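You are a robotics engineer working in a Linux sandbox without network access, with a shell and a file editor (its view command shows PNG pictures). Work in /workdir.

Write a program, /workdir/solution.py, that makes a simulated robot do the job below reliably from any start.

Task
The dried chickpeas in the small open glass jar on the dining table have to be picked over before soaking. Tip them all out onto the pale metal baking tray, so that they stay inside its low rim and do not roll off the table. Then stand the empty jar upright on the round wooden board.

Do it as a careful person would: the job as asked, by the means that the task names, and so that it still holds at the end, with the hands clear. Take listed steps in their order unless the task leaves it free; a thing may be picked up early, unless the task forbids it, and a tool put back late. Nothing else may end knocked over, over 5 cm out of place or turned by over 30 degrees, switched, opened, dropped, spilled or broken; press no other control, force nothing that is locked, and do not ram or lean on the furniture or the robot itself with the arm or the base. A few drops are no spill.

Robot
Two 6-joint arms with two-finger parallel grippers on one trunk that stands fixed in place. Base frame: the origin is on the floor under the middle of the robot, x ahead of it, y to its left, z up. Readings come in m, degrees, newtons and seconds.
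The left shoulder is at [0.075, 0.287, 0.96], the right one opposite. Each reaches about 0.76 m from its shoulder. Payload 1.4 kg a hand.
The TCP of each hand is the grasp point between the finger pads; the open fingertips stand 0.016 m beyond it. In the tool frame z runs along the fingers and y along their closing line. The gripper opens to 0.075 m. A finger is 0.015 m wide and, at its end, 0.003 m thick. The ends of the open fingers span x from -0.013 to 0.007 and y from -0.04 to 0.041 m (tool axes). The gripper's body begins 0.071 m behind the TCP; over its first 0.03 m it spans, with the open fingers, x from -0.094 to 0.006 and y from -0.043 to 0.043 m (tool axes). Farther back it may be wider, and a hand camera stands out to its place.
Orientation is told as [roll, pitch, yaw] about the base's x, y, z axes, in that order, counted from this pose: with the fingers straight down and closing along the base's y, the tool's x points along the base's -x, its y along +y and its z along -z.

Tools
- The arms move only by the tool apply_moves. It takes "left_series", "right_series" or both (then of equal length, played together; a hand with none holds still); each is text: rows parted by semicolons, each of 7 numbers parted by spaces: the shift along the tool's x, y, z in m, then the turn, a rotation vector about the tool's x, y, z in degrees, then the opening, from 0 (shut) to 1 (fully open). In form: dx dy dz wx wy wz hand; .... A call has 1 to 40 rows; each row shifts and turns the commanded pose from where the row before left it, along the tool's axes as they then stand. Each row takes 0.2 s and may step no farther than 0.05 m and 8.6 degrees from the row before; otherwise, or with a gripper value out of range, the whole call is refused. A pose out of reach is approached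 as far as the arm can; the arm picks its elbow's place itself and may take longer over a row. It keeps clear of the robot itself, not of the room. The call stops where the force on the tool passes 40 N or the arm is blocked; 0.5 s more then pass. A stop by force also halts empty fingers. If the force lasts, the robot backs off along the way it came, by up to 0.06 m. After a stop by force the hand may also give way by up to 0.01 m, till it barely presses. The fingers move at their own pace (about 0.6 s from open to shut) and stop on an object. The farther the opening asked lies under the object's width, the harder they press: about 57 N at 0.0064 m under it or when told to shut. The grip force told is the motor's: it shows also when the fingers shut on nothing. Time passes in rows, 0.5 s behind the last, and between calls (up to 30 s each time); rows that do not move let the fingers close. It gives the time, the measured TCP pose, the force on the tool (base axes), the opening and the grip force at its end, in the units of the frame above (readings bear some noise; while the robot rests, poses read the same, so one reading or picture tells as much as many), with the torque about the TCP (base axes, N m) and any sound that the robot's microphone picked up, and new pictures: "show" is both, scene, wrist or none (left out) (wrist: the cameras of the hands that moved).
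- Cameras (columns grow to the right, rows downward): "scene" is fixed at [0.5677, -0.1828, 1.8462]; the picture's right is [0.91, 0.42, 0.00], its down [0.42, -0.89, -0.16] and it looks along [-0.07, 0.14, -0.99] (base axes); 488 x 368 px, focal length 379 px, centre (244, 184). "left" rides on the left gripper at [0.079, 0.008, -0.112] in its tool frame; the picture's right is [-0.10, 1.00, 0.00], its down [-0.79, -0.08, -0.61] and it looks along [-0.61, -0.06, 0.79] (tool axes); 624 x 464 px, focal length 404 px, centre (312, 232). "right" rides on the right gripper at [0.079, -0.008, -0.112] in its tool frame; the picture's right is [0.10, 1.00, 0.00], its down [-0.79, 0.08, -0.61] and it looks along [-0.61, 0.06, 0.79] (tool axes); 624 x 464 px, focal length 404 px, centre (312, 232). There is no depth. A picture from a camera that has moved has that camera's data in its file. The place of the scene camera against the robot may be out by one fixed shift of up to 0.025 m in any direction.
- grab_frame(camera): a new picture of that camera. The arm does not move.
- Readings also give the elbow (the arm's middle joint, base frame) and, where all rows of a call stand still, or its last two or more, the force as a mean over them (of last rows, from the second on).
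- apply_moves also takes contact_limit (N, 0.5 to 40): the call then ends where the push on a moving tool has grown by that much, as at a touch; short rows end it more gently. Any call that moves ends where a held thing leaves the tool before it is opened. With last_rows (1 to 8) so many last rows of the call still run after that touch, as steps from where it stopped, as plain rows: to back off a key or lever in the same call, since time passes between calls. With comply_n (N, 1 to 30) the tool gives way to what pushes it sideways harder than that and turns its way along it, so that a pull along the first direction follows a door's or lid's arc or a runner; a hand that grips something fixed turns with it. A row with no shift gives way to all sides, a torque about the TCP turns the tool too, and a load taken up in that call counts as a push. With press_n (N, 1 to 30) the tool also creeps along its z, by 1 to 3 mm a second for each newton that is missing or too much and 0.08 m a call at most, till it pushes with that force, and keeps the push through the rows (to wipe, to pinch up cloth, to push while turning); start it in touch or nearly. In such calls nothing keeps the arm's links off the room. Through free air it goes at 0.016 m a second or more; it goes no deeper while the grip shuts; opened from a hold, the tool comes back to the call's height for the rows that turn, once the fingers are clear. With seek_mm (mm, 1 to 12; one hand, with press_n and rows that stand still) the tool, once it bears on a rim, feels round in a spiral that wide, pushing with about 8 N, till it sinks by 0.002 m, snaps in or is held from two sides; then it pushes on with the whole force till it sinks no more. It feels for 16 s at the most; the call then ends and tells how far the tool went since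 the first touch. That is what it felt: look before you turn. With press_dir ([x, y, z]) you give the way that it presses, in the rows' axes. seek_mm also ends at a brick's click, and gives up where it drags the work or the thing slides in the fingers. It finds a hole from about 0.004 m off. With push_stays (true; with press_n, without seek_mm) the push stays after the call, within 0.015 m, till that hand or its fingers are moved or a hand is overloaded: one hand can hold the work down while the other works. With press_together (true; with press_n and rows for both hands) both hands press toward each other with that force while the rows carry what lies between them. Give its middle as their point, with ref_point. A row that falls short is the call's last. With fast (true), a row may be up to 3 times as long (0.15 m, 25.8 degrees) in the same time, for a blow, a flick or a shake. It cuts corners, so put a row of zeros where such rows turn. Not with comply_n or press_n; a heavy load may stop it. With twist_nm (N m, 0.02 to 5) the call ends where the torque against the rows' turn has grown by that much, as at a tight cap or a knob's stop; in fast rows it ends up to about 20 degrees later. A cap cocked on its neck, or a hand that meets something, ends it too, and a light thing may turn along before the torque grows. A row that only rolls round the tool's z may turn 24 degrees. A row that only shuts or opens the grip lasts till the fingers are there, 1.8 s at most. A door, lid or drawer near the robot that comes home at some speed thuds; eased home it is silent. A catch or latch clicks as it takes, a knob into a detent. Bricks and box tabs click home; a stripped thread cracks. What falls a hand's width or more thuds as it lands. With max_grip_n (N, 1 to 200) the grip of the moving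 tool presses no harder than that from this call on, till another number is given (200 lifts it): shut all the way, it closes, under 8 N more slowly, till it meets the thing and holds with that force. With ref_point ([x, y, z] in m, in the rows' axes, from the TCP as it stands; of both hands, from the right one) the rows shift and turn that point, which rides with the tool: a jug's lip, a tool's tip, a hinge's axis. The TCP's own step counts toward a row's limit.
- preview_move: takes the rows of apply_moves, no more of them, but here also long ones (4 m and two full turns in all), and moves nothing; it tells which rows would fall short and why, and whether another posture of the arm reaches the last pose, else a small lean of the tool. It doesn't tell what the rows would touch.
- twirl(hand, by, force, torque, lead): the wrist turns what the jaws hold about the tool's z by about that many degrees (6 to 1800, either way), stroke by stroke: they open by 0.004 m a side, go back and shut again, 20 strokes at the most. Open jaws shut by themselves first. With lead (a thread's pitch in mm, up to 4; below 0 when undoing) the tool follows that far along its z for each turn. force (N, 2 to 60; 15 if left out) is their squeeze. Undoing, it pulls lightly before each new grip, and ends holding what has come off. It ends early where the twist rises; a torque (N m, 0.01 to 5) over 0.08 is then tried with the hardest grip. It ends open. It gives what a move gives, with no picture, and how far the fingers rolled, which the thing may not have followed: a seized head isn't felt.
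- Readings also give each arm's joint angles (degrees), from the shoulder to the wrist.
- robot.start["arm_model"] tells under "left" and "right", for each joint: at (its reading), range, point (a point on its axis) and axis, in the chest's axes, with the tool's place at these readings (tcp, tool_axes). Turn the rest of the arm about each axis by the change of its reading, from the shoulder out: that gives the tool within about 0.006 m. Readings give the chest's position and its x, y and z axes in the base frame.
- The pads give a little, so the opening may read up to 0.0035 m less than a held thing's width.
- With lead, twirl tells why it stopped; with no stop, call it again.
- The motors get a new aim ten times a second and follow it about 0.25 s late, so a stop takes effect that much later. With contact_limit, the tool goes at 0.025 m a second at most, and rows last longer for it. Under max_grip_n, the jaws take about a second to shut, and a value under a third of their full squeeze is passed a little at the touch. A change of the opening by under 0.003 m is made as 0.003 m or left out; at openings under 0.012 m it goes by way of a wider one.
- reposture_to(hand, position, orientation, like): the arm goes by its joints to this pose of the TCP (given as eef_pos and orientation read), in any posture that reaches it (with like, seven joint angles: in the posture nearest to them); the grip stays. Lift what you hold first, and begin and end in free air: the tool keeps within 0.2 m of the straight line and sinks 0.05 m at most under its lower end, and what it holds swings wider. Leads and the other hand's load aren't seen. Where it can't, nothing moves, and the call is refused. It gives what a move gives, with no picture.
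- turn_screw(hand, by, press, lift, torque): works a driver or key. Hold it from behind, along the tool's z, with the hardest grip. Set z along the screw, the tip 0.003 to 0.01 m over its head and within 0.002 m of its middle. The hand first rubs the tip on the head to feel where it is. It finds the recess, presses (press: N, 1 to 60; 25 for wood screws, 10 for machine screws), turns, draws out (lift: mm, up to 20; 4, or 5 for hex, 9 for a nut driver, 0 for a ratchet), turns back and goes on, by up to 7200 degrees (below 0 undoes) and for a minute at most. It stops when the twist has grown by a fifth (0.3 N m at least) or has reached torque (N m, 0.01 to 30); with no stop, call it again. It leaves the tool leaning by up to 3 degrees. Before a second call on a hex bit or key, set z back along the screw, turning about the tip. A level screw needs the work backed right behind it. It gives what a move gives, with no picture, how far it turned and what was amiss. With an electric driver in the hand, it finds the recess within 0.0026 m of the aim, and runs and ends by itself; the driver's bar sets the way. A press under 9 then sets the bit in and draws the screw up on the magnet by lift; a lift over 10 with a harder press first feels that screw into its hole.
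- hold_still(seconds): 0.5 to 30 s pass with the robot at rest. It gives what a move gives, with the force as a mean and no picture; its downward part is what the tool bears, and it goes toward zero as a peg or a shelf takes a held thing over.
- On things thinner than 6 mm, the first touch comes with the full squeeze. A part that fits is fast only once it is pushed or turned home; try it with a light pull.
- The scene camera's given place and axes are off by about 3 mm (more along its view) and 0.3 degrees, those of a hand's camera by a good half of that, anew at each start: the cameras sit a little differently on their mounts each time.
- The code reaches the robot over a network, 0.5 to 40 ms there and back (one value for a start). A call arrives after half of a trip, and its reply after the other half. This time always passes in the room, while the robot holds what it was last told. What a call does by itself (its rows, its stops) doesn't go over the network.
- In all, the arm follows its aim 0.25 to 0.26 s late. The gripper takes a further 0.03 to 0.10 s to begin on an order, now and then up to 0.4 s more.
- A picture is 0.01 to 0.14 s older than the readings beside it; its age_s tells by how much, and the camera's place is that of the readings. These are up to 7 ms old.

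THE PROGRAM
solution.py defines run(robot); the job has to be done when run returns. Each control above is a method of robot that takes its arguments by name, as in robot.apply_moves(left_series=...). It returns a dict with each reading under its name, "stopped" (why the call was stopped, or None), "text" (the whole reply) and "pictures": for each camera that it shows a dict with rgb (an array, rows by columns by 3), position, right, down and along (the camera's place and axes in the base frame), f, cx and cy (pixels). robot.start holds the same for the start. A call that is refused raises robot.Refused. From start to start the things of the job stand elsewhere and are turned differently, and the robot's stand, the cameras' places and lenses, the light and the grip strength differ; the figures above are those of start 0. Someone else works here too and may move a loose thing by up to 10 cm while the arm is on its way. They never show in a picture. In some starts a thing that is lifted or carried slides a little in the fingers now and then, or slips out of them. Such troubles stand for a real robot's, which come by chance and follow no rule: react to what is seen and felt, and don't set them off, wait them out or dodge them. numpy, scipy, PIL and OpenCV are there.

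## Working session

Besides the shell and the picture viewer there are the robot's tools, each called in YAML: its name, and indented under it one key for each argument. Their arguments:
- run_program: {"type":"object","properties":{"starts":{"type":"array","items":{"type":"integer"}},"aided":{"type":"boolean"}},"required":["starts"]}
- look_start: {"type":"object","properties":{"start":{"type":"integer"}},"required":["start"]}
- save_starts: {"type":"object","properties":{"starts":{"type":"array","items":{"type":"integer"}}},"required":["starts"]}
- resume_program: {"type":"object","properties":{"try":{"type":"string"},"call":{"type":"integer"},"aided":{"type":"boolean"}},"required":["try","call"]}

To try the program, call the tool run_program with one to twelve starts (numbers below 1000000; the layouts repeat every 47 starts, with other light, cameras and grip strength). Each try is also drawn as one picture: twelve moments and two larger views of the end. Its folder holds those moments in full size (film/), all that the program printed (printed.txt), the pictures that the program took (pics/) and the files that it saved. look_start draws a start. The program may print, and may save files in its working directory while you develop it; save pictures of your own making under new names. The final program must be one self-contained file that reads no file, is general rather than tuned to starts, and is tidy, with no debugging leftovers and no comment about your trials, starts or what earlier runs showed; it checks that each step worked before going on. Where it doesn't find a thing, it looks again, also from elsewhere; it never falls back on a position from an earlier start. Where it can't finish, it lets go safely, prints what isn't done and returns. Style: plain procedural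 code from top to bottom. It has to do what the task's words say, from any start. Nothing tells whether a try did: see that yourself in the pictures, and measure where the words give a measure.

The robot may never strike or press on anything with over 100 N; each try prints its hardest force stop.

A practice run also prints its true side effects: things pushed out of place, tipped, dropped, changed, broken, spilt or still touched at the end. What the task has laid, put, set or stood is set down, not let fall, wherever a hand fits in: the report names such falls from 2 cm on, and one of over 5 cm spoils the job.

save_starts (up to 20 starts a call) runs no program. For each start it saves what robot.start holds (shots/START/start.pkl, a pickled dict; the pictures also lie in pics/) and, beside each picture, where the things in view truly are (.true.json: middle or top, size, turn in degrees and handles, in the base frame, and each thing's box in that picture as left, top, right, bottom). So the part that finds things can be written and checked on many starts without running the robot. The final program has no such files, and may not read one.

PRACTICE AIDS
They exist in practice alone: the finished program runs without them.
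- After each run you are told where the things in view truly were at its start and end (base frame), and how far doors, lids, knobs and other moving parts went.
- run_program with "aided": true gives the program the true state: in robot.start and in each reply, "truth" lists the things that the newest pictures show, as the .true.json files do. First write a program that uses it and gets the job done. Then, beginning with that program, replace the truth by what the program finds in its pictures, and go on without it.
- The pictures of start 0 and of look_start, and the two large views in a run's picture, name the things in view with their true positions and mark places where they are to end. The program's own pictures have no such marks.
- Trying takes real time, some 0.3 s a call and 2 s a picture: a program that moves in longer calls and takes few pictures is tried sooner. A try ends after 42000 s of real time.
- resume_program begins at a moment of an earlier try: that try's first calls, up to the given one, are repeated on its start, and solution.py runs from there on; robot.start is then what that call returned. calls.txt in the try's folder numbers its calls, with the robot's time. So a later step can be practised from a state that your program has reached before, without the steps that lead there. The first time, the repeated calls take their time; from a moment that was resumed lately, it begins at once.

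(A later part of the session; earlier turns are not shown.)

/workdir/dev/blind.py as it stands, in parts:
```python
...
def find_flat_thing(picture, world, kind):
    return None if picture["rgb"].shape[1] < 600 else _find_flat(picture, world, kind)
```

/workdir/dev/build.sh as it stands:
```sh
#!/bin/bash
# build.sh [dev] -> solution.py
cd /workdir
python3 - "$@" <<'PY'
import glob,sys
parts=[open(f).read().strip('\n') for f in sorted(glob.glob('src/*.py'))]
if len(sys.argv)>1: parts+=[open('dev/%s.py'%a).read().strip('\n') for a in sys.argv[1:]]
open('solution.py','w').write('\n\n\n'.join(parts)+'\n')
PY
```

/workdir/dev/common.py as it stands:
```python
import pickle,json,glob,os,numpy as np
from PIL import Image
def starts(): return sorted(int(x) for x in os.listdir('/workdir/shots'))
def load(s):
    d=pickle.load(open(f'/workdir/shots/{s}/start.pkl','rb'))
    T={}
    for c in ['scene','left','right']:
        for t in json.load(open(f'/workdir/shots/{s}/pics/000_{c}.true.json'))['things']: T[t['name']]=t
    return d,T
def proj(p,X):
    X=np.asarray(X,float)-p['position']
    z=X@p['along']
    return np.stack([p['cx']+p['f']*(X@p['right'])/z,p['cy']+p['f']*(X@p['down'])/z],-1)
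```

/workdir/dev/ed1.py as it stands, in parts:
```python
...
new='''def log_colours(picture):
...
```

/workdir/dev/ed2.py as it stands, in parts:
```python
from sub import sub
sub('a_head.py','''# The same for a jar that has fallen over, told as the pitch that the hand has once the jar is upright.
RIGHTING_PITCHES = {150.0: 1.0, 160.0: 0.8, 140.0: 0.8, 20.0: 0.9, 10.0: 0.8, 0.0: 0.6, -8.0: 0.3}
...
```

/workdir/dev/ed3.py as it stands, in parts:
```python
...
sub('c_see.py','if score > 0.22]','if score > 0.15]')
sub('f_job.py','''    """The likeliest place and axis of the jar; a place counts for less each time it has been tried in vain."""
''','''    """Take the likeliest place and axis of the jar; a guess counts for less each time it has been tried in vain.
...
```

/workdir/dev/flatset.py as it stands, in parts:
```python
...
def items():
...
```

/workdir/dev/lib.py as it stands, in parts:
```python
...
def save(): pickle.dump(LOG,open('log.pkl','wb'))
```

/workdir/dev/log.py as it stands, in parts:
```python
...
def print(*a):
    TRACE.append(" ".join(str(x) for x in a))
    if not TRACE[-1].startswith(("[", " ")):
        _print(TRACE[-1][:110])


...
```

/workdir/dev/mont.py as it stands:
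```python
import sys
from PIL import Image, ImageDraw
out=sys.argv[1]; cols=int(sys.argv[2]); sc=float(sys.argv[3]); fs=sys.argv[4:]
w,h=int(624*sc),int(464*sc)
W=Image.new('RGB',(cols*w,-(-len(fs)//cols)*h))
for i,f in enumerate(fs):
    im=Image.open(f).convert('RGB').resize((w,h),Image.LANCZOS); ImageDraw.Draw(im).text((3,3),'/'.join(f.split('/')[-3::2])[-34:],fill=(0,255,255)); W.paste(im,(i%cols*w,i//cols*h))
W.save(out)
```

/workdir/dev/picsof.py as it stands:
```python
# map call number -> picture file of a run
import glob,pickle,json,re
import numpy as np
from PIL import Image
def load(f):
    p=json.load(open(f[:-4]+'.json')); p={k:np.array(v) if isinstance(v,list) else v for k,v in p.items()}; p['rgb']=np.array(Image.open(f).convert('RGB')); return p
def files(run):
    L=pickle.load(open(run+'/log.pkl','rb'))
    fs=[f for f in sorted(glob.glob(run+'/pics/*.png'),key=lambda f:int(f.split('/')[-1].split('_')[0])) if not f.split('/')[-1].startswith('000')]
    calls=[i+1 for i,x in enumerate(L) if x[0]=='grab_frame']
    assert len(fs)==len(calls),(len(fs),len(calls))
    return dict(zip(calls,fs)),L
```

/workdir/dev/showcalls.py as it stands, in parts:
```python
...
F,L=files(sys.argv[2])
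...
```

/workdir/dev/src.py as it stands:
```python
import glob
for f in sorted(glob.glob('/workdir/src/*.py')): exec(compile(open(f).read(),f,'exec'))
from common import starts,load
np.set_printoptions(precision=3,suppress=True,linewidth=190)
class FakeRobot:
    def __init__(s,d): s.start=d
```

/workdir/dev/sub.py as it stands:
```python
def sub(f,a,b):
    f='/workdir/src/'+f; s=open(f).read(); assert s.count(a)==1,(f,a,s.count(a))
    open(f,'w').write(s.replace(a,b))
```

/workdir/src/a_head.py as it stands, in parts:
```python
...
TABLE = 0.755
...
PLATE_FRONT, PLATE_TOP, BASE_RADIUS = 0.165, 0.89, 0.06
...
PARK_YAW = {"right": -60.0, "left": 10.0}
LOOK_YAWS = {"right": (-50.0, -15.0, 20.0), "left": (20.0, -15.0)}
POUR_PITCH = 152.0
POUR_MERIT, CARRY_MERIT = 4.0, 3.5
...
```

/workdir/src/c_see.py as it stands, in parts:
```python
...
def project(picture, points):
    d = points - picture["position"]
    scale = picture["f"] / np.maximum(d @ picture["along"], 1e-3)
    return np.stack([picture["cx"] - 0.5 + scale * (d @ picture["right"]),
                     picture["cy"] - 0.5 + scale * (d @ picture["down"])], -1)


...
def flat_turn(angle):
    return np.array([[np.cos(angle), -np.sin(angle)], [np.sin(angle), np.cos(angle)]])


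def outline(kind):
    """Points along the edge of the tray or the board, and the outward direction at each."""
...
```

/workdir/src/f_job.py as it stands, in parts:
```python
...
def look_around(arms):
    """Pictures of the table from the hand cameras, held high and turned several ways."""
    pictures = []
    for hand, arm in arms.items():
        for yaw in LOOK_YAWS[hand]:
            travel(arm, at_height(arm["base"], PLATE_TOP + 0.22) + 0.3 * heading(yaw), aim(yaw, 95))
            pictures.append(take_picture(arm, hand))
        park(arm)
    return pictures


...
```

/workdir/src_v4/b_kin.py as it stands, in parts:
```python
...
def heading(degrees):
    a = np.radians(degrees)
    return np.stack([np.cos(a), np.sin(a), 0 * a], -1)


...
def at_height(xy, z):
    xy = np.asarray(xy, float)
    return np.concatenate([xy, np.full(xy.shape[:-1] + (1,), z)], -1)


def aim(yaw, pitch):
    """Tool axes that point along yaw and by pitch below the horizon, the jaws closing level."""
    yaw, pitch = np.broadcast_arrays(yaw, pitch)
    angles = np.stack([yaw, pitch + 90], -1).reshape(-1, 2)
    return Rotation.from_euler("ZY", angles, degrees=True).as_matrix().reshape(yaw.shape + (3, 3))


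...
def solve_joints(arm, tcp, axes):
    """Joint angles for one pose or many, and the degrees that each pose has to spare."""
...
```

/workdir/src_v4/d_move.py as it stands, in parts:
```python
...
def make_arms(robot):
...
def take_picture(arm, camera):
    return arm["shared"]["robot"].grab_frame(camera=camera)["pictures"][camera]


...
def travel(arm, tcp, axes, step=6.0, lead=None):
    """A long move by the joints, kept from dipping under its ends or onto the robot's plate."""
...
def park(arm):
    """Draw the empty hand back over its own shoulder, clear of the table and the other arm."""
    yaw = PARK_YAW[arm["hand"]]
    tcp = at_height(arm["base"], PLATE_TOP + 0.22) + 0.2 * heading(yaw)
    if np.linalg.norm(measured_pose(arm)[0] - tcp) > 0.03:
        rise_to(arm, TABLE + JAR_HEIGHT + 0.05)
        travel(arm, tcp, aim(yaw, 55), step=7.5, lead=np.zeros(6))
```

run_program:
  starts: [577,20,44,0,35,10]
  aided: true

```text
start 577: the program ran to its end; ended at 254 s after 151 calls; force stops 0; side effects: none; picture: runs/040_start577/film.png
truly, at the start (base frame, m): jelly jar middle [0.389, 0.133, 0.8], turned -86.0 degrees; baking tray middle [0.57, -0.23, 0.764], turned 0.0 degrees; round serving board middle [0.65, 0.18, 0.763], turned 0.0 degrees
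truly, at the end (base frame, m): jelly jar middle [0.619, 0.197, 0.816], turned -66.0 degrees; baking tray middle [0.57, -0.23, 0.764], turned 0.0 degrees; round serving board middle [0.65, 0.18, 0.763], turned 0.0 degrees
truly, parts that move: far table leaf slides from 0 (shut) to 300 (open) mm: 0 at the start, 0 to 0 on the way, 0 at the end
Taking the job up again: the tray is not to be seen
Taking the job up again: the tray is not to be seen
Taking the job up again: the tray is not to be seen
Done: the chickpeas lie on the tray and the empty jar stands on the board.

start 20: the program ran to its end; ended at 1046 s after 522 calls; force stops 0; side effects: none; picture: runs/040_start20/film.png
truly, at the start (base frame, m): jelly jar middle [0.229, -0.196, 0.8], turned -144.0 degrees; baking tray middle [0.37, -0.58, 0.764], turned 0.0 degrees; round serving board middle [0.45, -0.17, 0.763], turned 0.0 degrees
truly, at the end (base frame, m): jelly jar middle [0.229, -0.196, 0.8], turned -144.0 degrees; baking tray middle [0.37, -0.58, 0.764], turned 0.0 degrees; round serving board middle [0.45, -0.17, 0.763], turned 0.0 degrees
truly, parts that move: far table leaf slides from 0 (shut) to 300 (open) mm: 0 at the start, 0 to 0 on the way, 0 at the end
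Taking the job up again: the board is not to be seen
Taking the job up again: the board is not to be seen
Taking the job up again: the board is not to be seen
Taking the job up again: the board is not to be seen
Taking the job up again: the board is not to be seen
Taking the job up again: the board is not to be seen
Taking the job up again: the board is not to be seen
Taking the job up again: the board is not to be seen
Taking the job up again: the board is not to be seen
Taking the job up again: the board is not to be seen
Taking the job up again: the board is not to be seen
Taking the job up again: the board is not to be seen
Taking the job up again: the board is not to be seen
Taking the job up again: the board is not to be seen
Taking the job up again: the board is not to be seen
Taking the job up again: the board is not to be seen
Taking the job up again: the board is not to be seen
Taking the job up again: the board is not to be seen
Taking the job up again: the board is not to be seen
Taking the job up again: the board is not to be seen
Taking the job up again: the board is not to be seen
Taking the job up again: the board is not to be seen
Taking the job up again: the board is not to be seen
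Taking the job up again: the board is not to be seen
Taking the job up again: the board is not to be seen
Taking the job up again: the board is not to be seen
Taking the job up again: the board is not to be seen
Taking the job up again: the board is not to be seen
Taking the job up again: the board is not to be seen
Taking the job up again: the board is not to be seen
Taking the job up again: the board is not to be seen
Taking the job up again: the board is not to be seen
Taking the job up again: the board is not to be seen
Taking the job up again: the board is not to be seen
Taking the job up again: the board is not to be seen
Taking the job up again: the board is not to be seen
Taking the job up again: the board is not to be seen
Taking the job up again: the board is not to be seen
Taking the job up again: the board is not to be seen
Taking the job up again: the board is not to be seen
Not done: the jar has not been emptied onto the tray, nor stood on the board.

start 44: the program ran to its end; ended at 1044 s after 522 calls; force stops 0; side effects: none; picture: runs/040_start44/film.png
truly, at the start (base frame, m): jelly jar middle [0.213, -0.229, 0.8], turned 20.0 degrees; baking tray middle [0.37, -0.53, 0.764], turned 0.0 degrees; round serving board middle [0.45, -0.12, 0.763], turned 0.0 degrees; wicker flower vase middle [0.72, 0.154, 0.919], turned 0.0 degrees
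truly, at the end (base frame, m): jelly jar middle [0.213, -0.229, 0.8], turned 20.0 degrees; baking tray middle [0.37, -0.53, 0.764], turned 0.0 degrees; round serving board middle [0.45, -0.12, 0.763], turned 0.0 degrees
truly, parts that move: far table leaf slides from 0 (shut) to 300 (open) mm: 0 at the start, 0 to 0 on the way, 0 at the end
Taking the job up again: the board is not to be seen
Taking the job up again: the board is not to be seen
Taking the job up again: the board is not to be seen
Taking the job up again: the board is not to be seen
Taking the job up again: the board is not to be seen
Taking the job up again: the board is not to be seen
Taking the job up again: the board is not to be seen
Taking the job up again: the board is not to be seen
Taking the job up again: the board is not to be seen
Taking the job up again: the board is not to be seen
Taking the job up again: the board is not to be seen
Taking the job up again: the board is not to be seen
Taking the job up again: the board is not to be seen
Taking the job up again: the board is not to be seen
Taking the job up again: the board is not to be seen
Taking the job up again: the board is not to be seen
Taking the job up again: the board is not to be seen
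Taking the job up again: the board is not to be seen
Taking the job up again: the board is not to be seen
Taking the job up again: the board is not to be seen
Taking the job up again: the board is not to be seen
Taking the job up again: the board is not to be seen
Taking the job up again: the board is not to be seen
Taking the job up again: the board is not to be seen
Taking the job up again: the board is not to be seen
Taking the job up again: the board is not to be seen
Taking the job up again: the board is not to be seen
Taking the job up again: the board is not to be seen
Taking the job up again: the board is not to be seen
Taking the job up again: the board is not to be seen
Taking the job up again: the board is not to be seen
Taking the job up again: the board is not to be seen
Taking the job up again: the board is not to be seen
Taking the job up again: the board is not to be seen
Taking the job up again: the board is not to be seen
Taking the job up again: the board is not to be seen
Taking the job up again: the board is not to be seen
Taking the job up again: the board is not to be seen
Taking the job up again: the board is not to be seen
Taking the job up again: the board is not to be seen
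Not done: the jar has not been emptied onto the tray, nor stood on the board.

start 0: the program ran to its end; ended at 1020 s after 522 calls; force stops 0; side effects: none; picture: runs/040_start0/film.png
truly, at the start (base frame, m): jelly jar middle [0.523, -0.089, 0.8], turned -144.0 degrees; baking tray middle [0.742, -0.149, 0.764], turned 45.0 degrees; round serving board middle [0.509, 0.198, 0.763], turned 45.0 degrees
truly, at the end (base frame, m): jelly jar middle [0.523, -0.089, 0.8], turned -144.0 degrees; baking tray middle [0.742, -0.149, 0.764], turned 45.0 degrees; round serving board middle [0.509, 0.198, 0.763], turned 45.0 degrees; wicker flower vase middle [0.506, 0.583, 0.919], turned 45.0 degrees
truly, parts that move: far table leaf slides from 0 (shut) to 300 (open) mm: 0 at the start, 0 to 0 on the way, 0 at the end
Taking the job up again: the board is not to be seen
Taking the job up again: the board is not to be seen
Taking the job up again: the board is not to be seen
Taking the job up again: the board is not to be seen
Taking the job up again: the board is not to be seen
Taking the job up again: the board is not to be seen
Taking the job up again: the board is not to be seen
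Taking the job up again: the board is not to be seen
Taking the job up again: the board is not to be seen
Taking the job up again: the board is not to be seen
Taking the job up again: the board is not to be seen
Taking the job up again: the board is not to be seen
Taking the job up again: the board is not to be seen
Taking the job up again: the board is not to be seen
Taking the job up again: the board is not to be seen
Taking the job up again: the board is not to be seen
Taking the job up again: the board is not to be seen
Taking the job up again: the board is not to be seen
Taking the job up again: the board is not to be seen
Taking the job up again: the board is not to be seen
Taking the job up again: the board is not to be seen
Taking the job up again: the board is not to be seen
Taking the job up again: the board is not to be seen
Taking the job up again: the board is not to be seen
Taking the job up again: the board is not to be seen
Taking the job up again: the board is not to be seen
Taking the job up again: the board is not to be seen
Taking the job up again: the board is not to be seen
Taking the job up again: the board is not to be seen
Taking the job up again: the board is not to be seen
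Taking the job up again: the board is not to be seen
Taking the job up again: the board is not to be seen
Taking the job up again: the board is not to be seen
Taking the job up again: the board is not to be seen
Taking the job up again: the board is not to be seen
Taking the job up again: the board is not to be seen
Taking the job up again: the board is not to be seen
Taking the job up again: the board is not to be seen
Taking the job up again: the board is not to be seen
Taking the job up again: the board is not to be seen
Not done: the jar has not been emptied onto the tray, nor stood on the board.

start 35: the program ran to its end; ended at 1032 s after 522 calls; force stops 0; side effects: none; picture: runs/040_start35/film.png
truly, at the start (base frame, m): jelly jar middle [0.463, 0.025, 0.8], turned 110.0 degrees; baking tray middle [0.707, -0.043, 0.764], turned 45.0 degrees; round serving board middle [0.474, 0.304, 0.763], turned 45.0 degrees
truly, at the end (base frame, m): jelly jar middle [0.463, 0.025, 0.8], turned 110.0 degrees; baking tray middle [0.707, -0.043, 0.764], turned 45.0 degrees; round serving board middle [0.474, 0.304, 0.763], turned 45.0 degrees
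truly, parts that move: far table leaf slides from 0 (shut) to 300 (open) mm: 0 at the start, 0 to 0 on the way, 0 at the end
Taking the job up again: the board is not to be seen
Taking the job up again: the board is not to be seen
Taking the job up again: the board is not to be seen
Taking the job up again: the board is not to be seen
Taking the job up again: the board is not to be seen
Taking the job up again: the board is not to be seen
Taking the job up again: the board is not to be seen
Taking the job up again: the board is not to be seen
Taking the job up again: the board is not to be seen
Taking the job up again: the board is not to be seen
Taking the job up again: the board is not to be seen
Taking the job up again: the board is not to be seen
Taking the job up again: the board is not to be seen
Taking the job up again: the board is not to be seen
Taking the job up again: the board is not to be seen
Taking the job up again: the board is not to be seen
Taking the job up again: the board is not to be seen
Taking the job up again: the board is not to be seen
Taking the job up again: the board is not to be seen
Taking the job up again: the board is not to be seen
Taking the job up again: the board is not to be seen
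Taking the job up again: the board is not to be seen
Taking the job up again: the board is not to be seen
Taking the job up again: the board is not to be seen
Taking the job up again: the board is not to be seen
Taking the job up again: the board is not to be seen
Taking the job up again: the board is not to be seen
Taking the job up again: the board is not to be seen
Taking the job up again: the board is not to be seen
Taking the job up again: the board is not to be seen
Taking the job up again: the board is not to be seen
Taking the job up again: the board is not to be seen
Taking the job up again: the board is not to be seen
Taking the job up again: the board is not to be seen
Taking the job up again: the board is not to be seen
Taking the job up again: the board is not to be seen
Taking the job up again: the board is not to be seen
Taking the job up again: the board is not to be seen
Taking the job up again: the board is not to be seen
Taking the job up again: the board is not to be seen
Not done: the jar has not been emptied onto the tray, nor stood on the board.

start 10: the program ran to its end; ended at 1037 s after 522 calls; force stops 0; side effects: none; picture: runs/040_start10/film.png
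truly, at the start (base frame, m): jelly jar middle [0.484, -0.07, 0.8], turned -56.0 degrees; baking tray middle [0.778, -0.113, 0.764], turned 45.0 degrees; round serving board middle [0.441, 0.183, 0.763], turned -132.0 degrees
truly, at the end (base frame, m): jelly jar middle [0.484, -0.07, 0.8], turned -56.0 degrees; baking tray middle [0.778, -0.113, 0.764], turned 45.0 degrees; round serving board middle [0.441, 0.183, 0.763], turned -132.0 degrees
truly, parts that move: far table leaf slides from 0 (shut) to 300 (open) mm: 0 at the start, 0 to 0 on the way, 0 at the end
Taking the job up again: the board is not to be seen
Taking the job up again: the board is not to be seen
Taking the job up again: the board is not to be seen
Taking the job up again: the board is not to be seen
Taking the job up again: the board is not to be seen
Taking the job up again: the board is not to be seen
Taking the job up again: the board is not to be seen
Taking the job up again: the board is not to be seen
Taking the job up again: the board is not to be seen
Taking the job up again: the board is not to be seen
Taking the job up again: the board is not to be seen
Taking the job up again: the board is not to be seen
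Taking the job up again: the board is not to be seen
Taking the job up again: the board is not to be seen
Taking the job up again: the board is not to be seen
Taking the job up again: the board is not to be seen
Taking the job up again: the board is not to be seen
Taking the job up again: the board is not to be seen
Taking the job up again: the board is not to be seen
Taking the job up again: the board is not to be seen
Taking the job up again: the board is not to be seen
Taking the job up again: the board is not to be seen
Taking the job up again: the board is not to be seen
Taking the job up again: the board is not to be seen
Taking the job up again: the board is not to be seen
Taking the job up again: the board is not to be seen
Taking the job up again: the board is not to be seen
Taking the job up again: the board is not to be seen
Taking the job up again: the board is not to be seen
Taking the job up again: the board is not to be seen
Taking the job up again: the board is not to be seen
Taking the job up again: the board is not to be seen
Taking the job up again: the board is not to be seen
Taking the job up again: the board is not to be seen
Taking the job up again: the board is not to be seen
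Taking the job up again: the board is not to be seen
Taking the job up again: the board is not to be seen
Taking the job up again: the board is not to be seen
Taking the job up again: the board is not to be seen
Taking the job up again: the board is not to be seen
Not done: the jar has not been emptied onto the tray, nor stood on the board.
```

```bash
cd /workdir/dev; cat showcalls.py; head -30 ../runs/040_start0/trace.txt | cut -c1-150; python3 - <<'E'
import glob
from PIL import Image
W=Image.new('RGB',(5*374,4*278))
for j,s in enumerate((0,20,35,577)):
    fs=[f for f in sorted(glob.glob('/workdir/runs/040_start%d/pics/*.png'%s)) if 'scene' not in f and not f.split('/')[-1].startswith('000')][:5]
    for i,f in enumerate(fs): W.paste(Image.open(f).convert('RGB').resize((374,278)),(i*374,j*278))
W.save('/workdir/pics/a1.png')
E
```

```text
# showcalls.py out run scale cols call...
import sys,subprocess
from picsof import files
F,L=files(sys.argv[2])
subprocess.run(['python3','/workdir/dev/mont.py',sys.argv[1],sys.argv[4],sys.argv[3]]+[F[int(c)] for c in sys.argv[5:]])
[1]  t 4.1 right x18 at [ 0.1587 -0.4729  1.11  ] w 0.0750 gf 0 F [3.3, 0.3, 3.3]
[2]  t 6.9 left x11 at [0.2569 0.3331 1.1102] w 0.0750 gf 0 F [-1.0, -3.4, -1.4]
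[3] grab_frame scene TRUE jar [0.523, -0.089, 0.8] tilt 0
[4]  t 11.2 right x19 at [ 0.3556 -0.6539  1.0836] w 0.0750 gf 0 F [3.4, -5.5, 4.4]
[5] grab_frame right TRUE jar [0.523, -0.089, 0.8] tilt 0
[6]  t 14.5 right x12 at [ 0.508  -0.4203  1.0775] w 0.0750 gf 0 F [-1.5, -0.1, -1.3]
[7] grab_frame right TRUE jar [0.523, -0.089, 0.8] tilt 0
[8]  t 17.5 right x12 at [ 0.4958 -0.1407  1.0809] w 0.0750 gf 0 F [-3.0, -2.0, -1.5]
[9] grab_frame right TRUE jar [0.523, -0.089, 0.8] tilt 0
[10]  t 21.5 right x17 at [ 0.1582 -0.4742  1.1032] w 0.0750 gf 0 F [2.0, 0.4, -2.8]
[11]  t 25.9 left x19 at [0.4926 0.4548 1.0839] w 0.0750 gf 0 F [-5.7, -3.3, -4.1]
[12] grab_frame left TRUE jar [0.523, -0.089, 0.8] tilt 0
[13]  t 28.9 left x12 at [0.5071 0.1788 1.08  ] w 0.0750 gf 0 F [-5.3, 1.9, -1.8]
[14] grab_frame left TRUE jar [0.523, -0.089, 0.8] tilt 0
[15]  t 32.4 left x15 at [0.2578 0.335  1.1102] w 0.0750 gf 0 F [1.4, -2.8, 1.6]
    board None
    board None
    board None
    board None
    board None
Taking the job up again: the board is not to be seen
[16] grab_frame scene TRUE jar [0.523, -0.089, 0.8] tilt 0
[17]  t 36.9 right x19 at [ 0.3556 -0.6544  1.0795] w 0.0750 gf 0 F [3.0, -4.3, 2.9]
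[18] grab_frame right TRUE jar [0.523, -0.089, 0.8] tilt 0
[19]  t 39.9 right x12 at [ 0.5075 -0.4197  1.0775] w 0.0750 gf 0 F [0.2, -1.5, -1.1]
[20] grab_frame right TRUE jar [0.523, -0.089, 0.8] tilt 0
[21]  t 42.9 right x12 at [ 0.4944 -0.1393  1.0779] w 0.0750 gf 0 F [-3.9, -1.2, -2.6]
[22] grab_frame right TRUE jar [0.523, -0.089, 0.8] tilt 0
[23]  t 46.9 right x17 at [ 0.1579 -0.4721  1.1014] w 0.0750 gf 0 F [2.5, 0.2, -1.6]
[24]  t 51.2 left x19 at [0.4934 0.4564 1.081 ] w 0.0750 gf 0 F [7.0, 1.4, 3.2]
```

View /workdir/pics/a1.png

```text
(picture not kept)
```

```bash
cd /workdir/dev; cat > t_look.py <<'E'
from src import *
d,T=load(0); arms=make_arms(FakeRobot(d))
print({h:(a['base'],a['range'].tolist()) for h,a in arms.items()})
a=arms['right']
for r in (.15,.2,.25,.3):
    print(r,[(p,max([round(z,2) for z in np.arange(.95,1.4,.01) if solve_joints(a,at_height(a['base'],z)+r*heading(0),aim(0,p))[1]>3],default=None)) for p in (60,65,70,75,80,85,90,95)])
def cam(hand,tcp,axes):
    s=1 if hand=='left' else -1
    return dict(position=tcp+axes@[.079,s*.008,-.112],right=axes@[-s*.1,1,0],down=axes@[-.79,-s*.08,-.61],along=axes@[-.61,-s*.06,.79],f=404,cx=312,cy=232)
def vis(c,pts):
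    u,v=project(c,pts).T
    finger=(v>170)&((u<225)|(u>410))
    return ((u>0)&(u<624)&(v>0)&(v<345)&~finger).mean()
lay={s%47:load(s)[1] for s in range(47)}
for r,z,p in ((.2,1.11,70),(.2,1.08,75),(.2,1.05,80),(.25,1.08,75),(.2,1.15,65),(.15,1.12,70),(.15,1.08,80),(.2,1.02,88)):
    views=[cam(h,at_height(arms[h]['base'],z)+r*heading(y),aim(y,p)) for h,ys in (('right',(-40,-10,20,50)),('left',(0,-30))) for y in ys]
    ok=solve_joints(a,at_height(a['base'],z)+r*heading(0),aim(0,p))[1]
    res={}
    for kind,name in (('tray','baking tray'),('board','round serving board')):
        res[kind]=[max(vis(c,at_height(outline(kind)[0]@flat_turn(np.radians(T[name]['yaw'])).T+T[name]['centre'][:2],TABLE+.018)) for c in views) for T in lay.values()]
    print(r,z,p,'spare %.0f'%ok,{k:np.percentile(v,[0,10,50]).round(2).tolist() for k,v in res.items()})
E
python3 t_look.py
```

```text
{'right': (array([ 0.06, -0.3 ]), [[-148.0, 173.0], [-88.0, 118.0], [2.0, 175.0], [-88.0, 88.0], [2.0, 178.0], [-118.0, 118.0]]), 'left': (array([0.06, 0.3 ]), [[-148.0, 173.0], [-88.0, 118.0], [2.0, 175.0], [-88.0, 88.0], [2.0, 178.0], [-118.0, 118.0]])}
0.15 [(60, np.float64(1.1)), (65, np.float64(1.08)), (70, np.float64(1.06)), (75, np.float64(1.05)), (80, np.float64(1.03)), (85, np.float64(1.02)), (90, np.float64(1.01)), (95, np.float64(0.99))]
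0.2 [(60, np.float64(1.13)), (65, np.float64(1.11)), (70, np.float64(1.09)), (75, np.float64(1.07)), (80, np.float64(1.05)), (85, np.float64(1.03)), (90, np.float64(1.02)), (95, np.float64(1.0))]
0.25 [(60, np.float64(1.14)), (65, np.float64(1.12)), (70, np.float64(1.1)), (75, np.float64(1.08)), (80, np.float64(1.06)), (85, np.float64(1.04)), (90, np.float64(1.02)), (95, np.float64(1.0))]
0.3 [(60, np.float64(1.15)), (65, np.float64(1.12)), (70, np.float64(1.1)), (75, np.float64(1.08)), (80, np.float64(1.05)), (85, np.float64(1.03)), (90, np.float64(1.01)), (95, np.float64(0.98))]
0.2 1.11 70 spare -1 {'tray': [0.66, 0.74, 0.78], 'board': [0.73, 0.83, 0.92]}
0.2 1.08 75 spare 1 {'tray': [0.65, 0.65, 0.72], 'board': [0.65, 0.82, 0.88]}
0.2 1.05 80 spare 4 {'tray': [0.36, 0.38, 0.45], 'board': [0.6, 0.73, 0.78]}
0.25 1.08 75 spare 3 {'tray': [0.61, 0.69, 0.73], 'board': [0.72, 0.78, 0.85]}
0.2 1.15 65 spare -6 {'tray': [0.55, 0.84, 0.93], 'board': [0.82, 0.93, 1.0]}
0.15 1.12 70 spare -7 {'tray': [0.74, 0.75, 0.78], 'board': [0.75, 0.9, 1.0]}
0.15 1.08 80 spare -6 {'tray': [0.39, 0.42, 0.51], 'board': [0.63, 0.72, 0.82]}
0.2 1.02 88 spare 5 {'tray': [0.12, 0.17, 0.22], 'board': [0.3, 0.55, 0.65]}
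```

```bash
cd /workdir/dev; cat >> t_look.py <<'E'
print()
for Y in ((('right',(-40,-10,20)),('left',(0,-30))),(('right',(-40,-15,10,35)),('left',(0,-25))),(('right',(-40,-10,20,40)),('left',(0,-30)))):
  for P in (((1.11,60),(1.07,74)),((1.11,63),),((1.12,60),(1.08,70))):
    views=[cam(h,at_height(arms[h]['base'],z)+.2*heading(y),aim(y,p)) for h,ys in Y for y in ys for z,p in P]
    res={}
    for kind,name in (('tray','baking tray'),('board','round serving board')):
        res[kind]=[max(vis(c,at_height(outline(kind)[0]@flat_turn(np.radians(T[name]['yaw'])).T+T[name]['centre'][:2],TABLE+.018)) for c in views) for T in lay.values()]
    print(Y,P,{k:np.percentile(v,[0,10,50]).round(2).tolist() for k,v in res.items()})
E
python3 t_look.py | tail -9
```

```text
(('right', (-40, -10, 20)), ('left', (0, -30))) ((1.11, 60), (1.07, 74)) {'tray': [0.67, 0.88, 0.95], 'board': [0.65, 0.72, 0.88]}
(('right', (-40, -10, 20)), ('left', (0, -30))) ((1.11, 63),) {'tray': [0.57, 0.82, 0.91], 'board': [0.48, 0.57, 0.63]}
(('right', (-40, -10, 20)), ('left', (0, -30))) ((1.12, 60), (1.08, 70)) {'tray': [0.64, 0.9, 0.99], 'board': [0.63, 0.73, 0.8]}
(('right', (-40, -15, 10, 35)), ('left', (0, -25))) ((1.11, 60), (1.07, 74)) {'tray': [0.67, 0.85, 0.91], 'board': [0.77, 0.87, 0.88]}
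(('right', (-40, -15, 10, 35)), ('left', (0, -25))) ((1.11, 63),) {'tray': [0.57, 0.78, 0.85], 'board': [0.67, 0.7, 0.75]}
(('right', (-40, -15, 10, 35)), ('left', (0, -25))) ((1.12, 60), (1.08, 70)) {'tray': [0.64, 0.88, 0.93], 'board': [0.78, 0.8, 0.88]}
(('right', (-40, -10, 20, 40)), ('left', (0, -30))) ((1.11, 60), (1.07, 74)) {'tray': [0.67, 0.88, 0.95], 'board': [0.82, 0.88, 0.92]}
(('right', (-40, -10, 20, 40)), ('left', (0, -30))) ((1.11, 63),) {'tray': [0.57, 0.82, 0.91], 'board': [0.73, 0.77, 0.82]}
(('right', (-40, -10, 20, 40)), ('left', (0, -30))) ((1.12, 60), (1.08, 70)) {'tray': [0.64, 0.9, 0.99], 'board': [0.8, 0.85, 0.95]}
```

```bash
cd /workdir/dev; python3 - <<'E'
from sub import sub
sub('a_head.py','''LOOK_YAWS = {"right": (-50.0, -15.0, 20.0), "left": (20.0, -15.0)}
''','''# For looking around with the hand cameras: the yaws, and the pitches with the TCP's height at each.
LOOK_YAWS = {"right": (-40.0, -10.0, 15.0, 40.0), "left": (0.0, -30.0)}
LOOK_PITCHES = {60.0: 1.11, 74.0: 1.07}
''')
sub('f_job.py','''            travel(arm, at_height(arm["base"], PLATE_TOP + 0.22) + 0.3 * heading(yaw), aim(yaw, 95))
            pictures.append(take_picture(arm, hand))
''','''            for pitch, height in LOOK_PITCHES.items():
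                travel(arm, at_height(arm["base"], height) + 0.2 * heading(yaw), aim(yaw, pitch))
                pictures.append(take_picture(arm, hand))
''')
E
cd ..; cat > dev/around.py <<'E'
# ---- development only: take the look-around pictures and stop
def _run(robot):
    arms = make_arms(robot)
    for arm in arms.values():
        park(arm)
    take_picture(arms["right"], "scene")
    look_around(arms)
E
dev/build.sh log around; python3 -c "import solution"
```

```text
(no output)
```

run_program:
  starts: [577,20,44,0,35,10,505,484,530,566,60,1085]
  aided: true

```text
start 577: the program ran to its end; ended at 32 s after 29 calls; force stops 0; side effects: none; picture: runs/041_start577/film.png
truly, at the start (base frame, m): jelly jar middle [0.389, 0.133, 0.8], turned -86.0 degrees; baking tray middle [0.57, -0.23, 0.764], turned 0.0 degrees; round serving board middle [0.65, 0.18, 0.763], turned 0.0 degrees
truly, at the end (base frame, m): jelly jar middle [0.389, 0.133, 0.8], turned -86.0 degrees; baking tray middle [0.57, -0.23, 0.764], turned 0.0 degrees; round serving board middle [0.65, 0.18, 0.763], turned 0.0 degrees

start 20: the program ran to its end; ended at 31 s after 29 calls; force stops 0; side effects: none; picture: runs/041_start20/film.png
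truly, at the start (base frame, m): jelly jar middle [0.229, -0.196, 0.8], turned -144.0 degrees; baking tray middle [0.37, -0.58, 0.764], turned 0.0 degrees; round serving board middle [0.45, -0.17, 0.763], turned 0.0 degrees
truly, at the end (base frame, m): jelly jar middle [0.229, -0.196, 0.8], turned -144.0 degrees; baking tray middle [0.37, -0.58, 0.764], turned 0.0 degrees; round serving board middle [0.45, -0.17, 0.763], turned 0.0 degrees

start 44: the program ran to its end; ended at 31 s after 29 calls; force stops 0; side effects: none; picture: runs/041_start44/film.png
truly, at the start (base frame, m): jelly jar middle [0.213, -0.229, 0.8], turned 20.0 degrees; baking tray middle [0.37, -0.53, 0.764], turned 0.0 degrees; round serving board middle [0.45, -0.12, 0.763], turned 0.0 degrees; wicker flower vase middle [0.72, 0.154, 0.919], turned 0.0 degrees
truly, at the end (base frame, m): jelly jar middle [0.213, -0.229, 0.8], turned 20.0 degrees; baking tray middle [0.37, -0.53, 0.764], turned 0.0 degrees; round serving board middle [0.45, -0.12, 0.763], turned 0.0 degrees

start 0: the program ran to its end; ended at 32 s after 29 calls; force stops 0; side effects: none; picture: runs/041_start0/film.png
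truly, at the start (base frame, m): jelly jar middle [0.523, -0.089, 0.8], turned -144.0 degrees; baking tray middle [0.742, -0.149, 0.764], turned 45.0 degrees; round serving board middle [0.509, 0.198, 0.763], turned 45.0 degrees
truly, at the end (base frame, m): jelly jar middle [0.523, -0.089, 0.8], turned -144.0 degrees; baking tray middle [0.742, -0.149, 0.764], turned 45.0 degrees; round serving board middle [0.509, 0.198, 0.763], turned 45.0 degrees; wicker flower vase middle [0.506, 0.583, 0.919], turned 45.0 degrees
truly, parts that move: far table leaf slides from 0 (shut) to 300 (open) mm: 0 at the start, 0 to 0 on the way, 0 at the end

start 35: the program ran to its end; ended at 31 s after 29 calls; force stops 0; side effects: none; picture: runs/041_start35/film.png
truly, at the start (base frame, m): jelly jar middle [0.463, 0.025, 0.8], turned 110.0 degrees; baking tray middle [0.707, -0.043, 0.764], turned 45.0 degrees; round serving board middle [0.474, 0.304, 0.763], turned 45.0 degrees
truly, at the end (base frame, m): jelly jar middle [0.463, 0.025, 0.8], turned 110.0 degrees; baking tray middle [0.707, -0.043, 0.764], turned 45.0 degrees; round serving board middle [0.474, 0.304, 0.763], turned 45.0 degrees; wicker flower vase middle [0.471, 0.689, 0.919], turned 45.0 degrees
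truly, parts that move: far table leaf slides from 0 (shut) to 300 (open) mm: 0 at the start, 0 to 0 on the way, 0 at the end

start 10: the program ran to its end; ended at 31 s after 29 calls; force stops 0; side effects: none; picture: runs/041_start10/film.png
truly, at the start (base frame, m): jelly jar middle [0.484, -0.07, 0.8], turned -56.0 degrees; baking tray middle [0.778, -0.113, 0.764], turned 45.0 degrees; round serving board middle [0.441, 0.183, 0.763], turned -132.0 degrees
truly, at the end (base frame, m): jelly jar middle [0.484, -0.07, 0.8], turned -56.0 degrees; baking tray middle [0.778, -0.113, 0.764], turned 45.0 degrees; round serving board middle [0.441, 0.183, 0.763], turned -132.0 degrees; wicker flower vase middle [0.542, 0.618, 0.919], turned 45.0 degrees
truly, parts that move: far table leaf slides from 0 (shut) to 300 (open) mm: 0 at the start, 0 to 0 on the way, 0 at the end

start 505: the program ran to its end; ended at 32 s after 29 calls; force stops 0; side effects: none; picture: runs/041_start505/film.png
truly, at the start (base frame, m): jelly jar middle [0.463, 0.025, 0.8], turned 110.0 degrees; baking tray middle [0.707, -0.043, 0.764], turned 45.0 degrees; round serving board middle [0.474, 0.304, 0.763], turned 45.0 degrees
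truly, at the end (base frame, m): jelly jar middle [0.463, 0.025, 0.8], turned 110.0 degrees; baking tray middle [0.707, -0.043, 0.764], turned 45.0 degrees; round serving board middle [0.474, 0.304, 0.763], turned 45.0 degrees; wicker flower vase middle [0.471, 0.689, 0.919], turned 45.0 degrees
truly, parts that move: far table leaf slides from 0 (shut) to 300 (open) mm: 0 at the start, 0 to 0 on the way, 0 at the end

start 484: the program ran to its end; ended at 32 s after 29 calls; force stops 0; side effects: none; picture: runs/041_start484/film.png
truly, at the start (base frame, m): jelly jar middle [0.573, -0.041, 0.8], turned 65.0 degrees; baking tray middle [0.742, -0.149, 0.764], turned 45.0 degrees; round serving board middle [0.509, 0.198, 0.763], turned 45.0 degrees
truly, at the end (base frame, m): jelly jar middle [0.573, -0.041, 0.8], turned 65.0 degrees; baking tray middle [0.742, -0.149, 0.764], turned 45.0 degrees; round serving board middle [0.509, 0.198, 0.763], turned 45.0 degrees; wicker flower vase middle [0.506, 0.583, 0.919], turned 45.0 degrees
truly, parts that move: far table leaf slides from 0 (shut) to 300 (open) mm: 0 at the start, 0 to 0 on the way, 0 at the end

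start 530: the program ran to its end; ended at 32 s after 29 calls; force stops 0; side effects: none; picture: runs/041_start530/film.png
truly, at the start (base frame, m): jelly jar middle [0.389, 0.133, 0.8], turned -86.0 degrees; baking tray middle [0.57, -0.23, 0.764], turned 0.0 degrees; round serving board middle [0.65, 0.18, 0.763], turned 0.0 degrees
truly, at the end (base frame, m): jelly jar middle [0.389, 0.133, 0.8], turned -86.0 degrees; baking tray middle [0.57, -0.23, 0.764], turned 0.0 degrees; round serving board middle [0.65, 0.18, 0.763], turned 0.0 degrees

start 566: the program ran to its end; ended at 32 s after 29 calls; force stops 0; side effects: none; picture: runs/041_start566/film.png
truly, at the start (base frame, m): jelly jar middle [0.372, -0.043, 0.8], turned -115.0 degrees; baking tray middle [0.636, -0.113, 0.764], turned 45.0 degrees; round serving board middle [0.403, 0.233, 0.763], turned 45.0 degrees
truly, at the end (base frame, m): jelly jar middle [0.372, -0.043, 0.8], turned -115.0 degrees; baking tray middle [0.636, -0.113, 0.764], turned 45.0 degrees; round serving board middle [0.403, 0.233, 0.763], turned 45.0 degrees; wicker flower vase middle [0.4, 0.618, 0.919], turned 45.0 degrees
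truly, parts that move: far table leaf slides from 0 (shut) to 300 (open) mm: 0 at the start, 0 to 0 on the way, 0 at the end

start 60: the program ran to its end; ended at 33 s after 29 calls; force stops 0; side effects: none; picture: runs/041_start60/film.png
truly, at the start (base frame, m): jelly jar middle [0.389, 0.133, 0.8], turned -86.0 degrees; baking tray middle [0.57, -0.23, 0.764], turned 0.0 degrees; round serving board middle [0.65, 0.18, 0.763], turned 0.0 degrees
truly, at the end (base frame, m): jelly jar middle [0.389, 0.133, 0.8], turned -86.0 degrees; baking tray middle [0.57, -0.23, 0.764], turned 0.0 degrees; round serving board middle [0.65, 0.18, 0.763], turned 0.0 degrees

start 1085: the program ran to its end; ended at 32 s after 29 calls; force stops 0; side effects: none; picture: runs/041_start1085/film.png
truly, at the start (base frame, m): jelly jar middle [0.371, -0.035, 0.8], turned -27.0 degrees; baking tray middle [0.672, -0.148, 0.764], turned 45.0 degrees; round serving board middle [0.438, 0.198, 0.763], turned 45.0 degrees; far table leaf middle [0.343, 0.4, 0.72], slid to 0.0 (shut 0.0, open 0.3)
truly, at the end (base frame, m): jelly jar middle [0.371, -0.035, 0.8], turned -27.0 degrees; baking tray middle [0.672, -0.148, 0.764], turned 45.0 degrees; round serving board middle [0.438, 0.198, 0.763], turned 45.0 degrees; wicker flower vase middle [0.435, 0.583, 0.919], turned 45.0 degrees
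truly, parts that move: far table leaf slides from 0 (shut) to 300 (open) mm: 0 at the start, 0 to 0 on the way, 0 at the end
```

```bash
cd /workdir/dev; cat > t_around.py <<'E'
from src import *
from picsof import files,load as lp
import glob
from multiprocessing import Pool
def one(r):
    s=int(r.split('start')[-1]); T=load(s%47)[1]; F,L=files(r); P=[lp(f) for f in F.values()][1:]
    out='%s\n'%s; w={}
    for kind,name in (('board','round serving board'),('tray','baking tray')):
        fs=[find_flat_thing(p,w,kind) for p in P]
        e=lambda f:'%.2f/%d/%d'%(f['score'],1000*np.linalg.norm(f['at']-T[name]['centre'][:2]),np.degrees(np.arcsin(abs(np.sin(f['yaw']-np.radians(T[name]['yaw'])))))*(kind=='tray'))
        b=max(filter(None,fs),key=lambda f:f['score'],default=None)
        if b: w[kind]=b
        out+='  %s best %s | %s\n'%(kind,b and e(b),' '.join(e(f) if f else '-' for f in fs))
    return out
if __name__=='__main__':
    cv2.setNumThreads(1)
    print(''.join(Pool(2).map(one,sorted(glob.glob('/workdir/runs/041_*')))))
E
OMP_NUM_THREADS=1 python3 t_around.py; python3 showcalls.py ../pics/a1.png ../runs/041_start577 0.5 6 5 7 9 11 13 15 17 19 22 24 26 28
```

```text
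0
  board best 0.91/8/0 | - - - - - - - - - 0.87/5/0 0.62/14/0 0.91/8/0
  tray best 0.61/4/2 | - - 0.38/118/87 0.40/85/6 0.50/56/6 0.41/53/7 0.48/37/7 - 0.40/29/2 - 0.61/4/2 0.58/2/2
10
  board best 0.78/4/0 | - - - - - - - - - 0.78/4/0 - -
  tray best 0.63/0/0 | 0.38/740/89 - 0.55/38/0 0.49/33/1 0.60/31/1 0.60/83/1 0.55/11/3 0.36/7/3 0.50/41/86 0.40/117/86 0.63/0/0 0.59/4/1
1085
  board best 0.98/7/0 | - - - - - - 0.98/7/0 0.85/15/0 - 0.72/31/0 - 0.63/38/0
  tray best 0.82/22/3 | - - 0.80/1/3 0.71/5/4 0.82/22/3 0.79/24/2 0.49/56/2 0.43/69/2 0.35/67/5 0.37/70/0 0.43/54/0 0.47/64/3
20
  board best 0.86/10/0 | - - - 0.61/34/0 - - - - - - 0.86/10/0 0.78/17/0
  tray best 0.48/45/2 | 0.45/57/7 0.48/45/2 0.40/62/3 0.40/54/0 - - - - - - 0.45/199/71 -
35
  board best 0.77/12/0 | - - - - - - 0.77/12/0 0.71/11/0 - 0.75/32/0 - -
  tray best 0.85/14/0 | - - 0.78/14/0 0.60/17/0 0.85/14/0 0.73/12/0 0.70/15/0 0.67/11/0 0.36/35/5 0.33/654/18 0.46/10/3 0.39/14/2
44
  board best 0.93/26/0 | - - - - 0.62/14/0 0.88/15/0 - 0.79/16/0 - - 0.93/26/0 0.76/22/0
  tray best 0.64/12/2 | 0.44/10/2 0.64/12/2 0.39/10/1 0.49/13/1 - - - - - - - -
484
  board best 1.00/47/0 | - - - - 0.70/47/0 - 1.00/47/0 0.87/47/0 - 0.93/8/0 - 0.78/19/0
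  tray best 0.63/58/1 | - - 0.63/58/1 0.53/34/0 0.54/61/1 0.55/63/0 0.40/67/2 - 0.51/96/81 - 0.56/16/3 0.56/19/3
505
  board best 0.83/11/0 | - - - - - - 0.83/11/0 0.67/13/0 - 0.74/36/0 - -
  tray best 0.88/11/0 | - - 0.78/19/0 0.56/20/0 0.88/11/0 0.76/12/0 0.71/12/0 0.65/10/0 0.35/37/6 - 0.45/50/2 0.37/84/2
530
  board best 0.79/53/0 | - - - - 0.79/53/0 0.71/58/0 0.65/77/0 - - - - -
  tray best 0.67/21/4 | - 0.35/22/3 0.59/52/5 0.67/21/4 0.52/77/4 0.59/38/4 - 0.35/83/5 0.41/43/4 0.43/25/5 0.57/90/83 0.48/95/83
566
  board best 0.96/7/0 | - - - - - - 0.96/7/0 0.85/7/0 - 0.62/24/0 - -
  tray best 0.81/14/4 | - - 0.61/49/4 0.62/19/3 0.81/14/4 0.71/7/3 0.48/57/2 0.55/25/2 - 0.36/43/9 0.48/36/0 0.43/58/0
577
  board best 0.85/51/0 | - - - - 0.85/51/0 0.67/58/0 0.63/75/0 - - - - -
  tray best 0.69/22/5 | - 0.35/21/3 0.60/51/5 0.69/22/5 0.52/76/4 0.59/36/3 - 0.36/83/5 0.42/37/4 0.43/21/5 0.61/90/83 0.50/101/5
60
  board best 0.84/51/0 | - - - - 0.84/51/0 0.72/57/0 0.70/74/0 - - - - -
  tray best 0.67/20/4 | - 0.35/20/3 0.59/48/5 0.67/20/4 0.53/75/4 0.58/37/3 - 0.36/81/4 0.41/39/4 0.43/21/4 0.60/88/83 0.50/96/81
```

View /workdir/pics/a1.png

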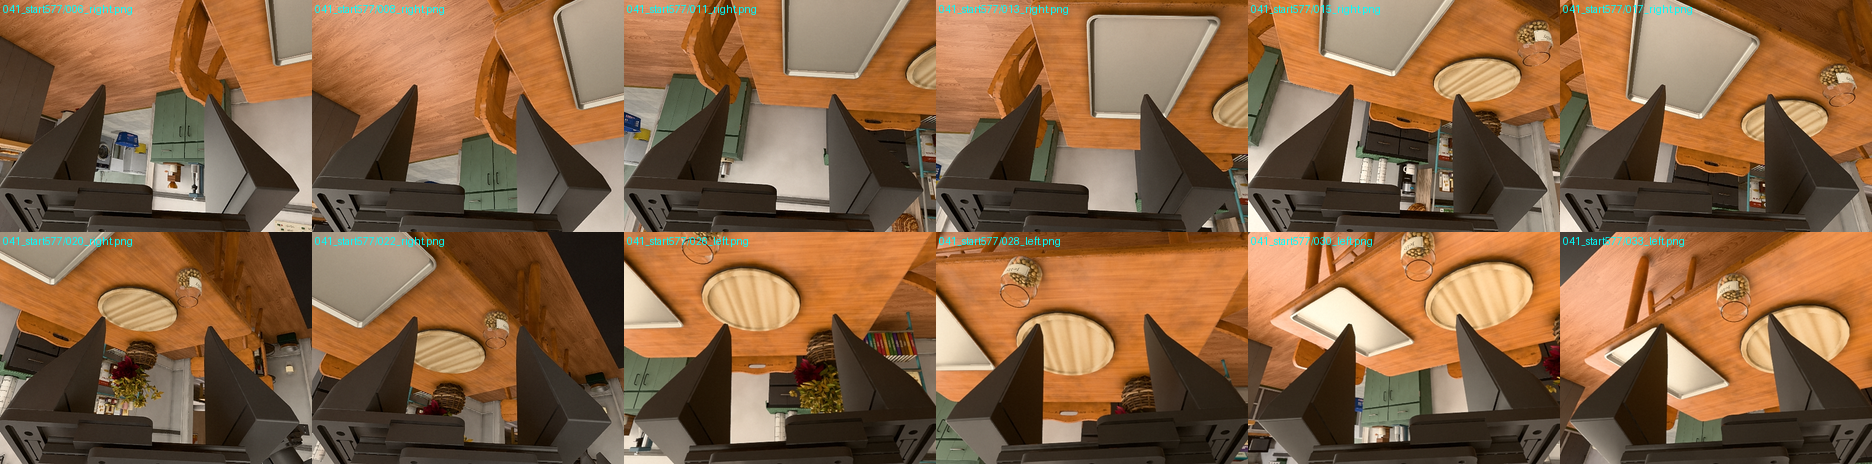

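```bash
cd /workdir; dev/build.sh log blind; python3 -c "import solution"
```

```text
(no output)
```

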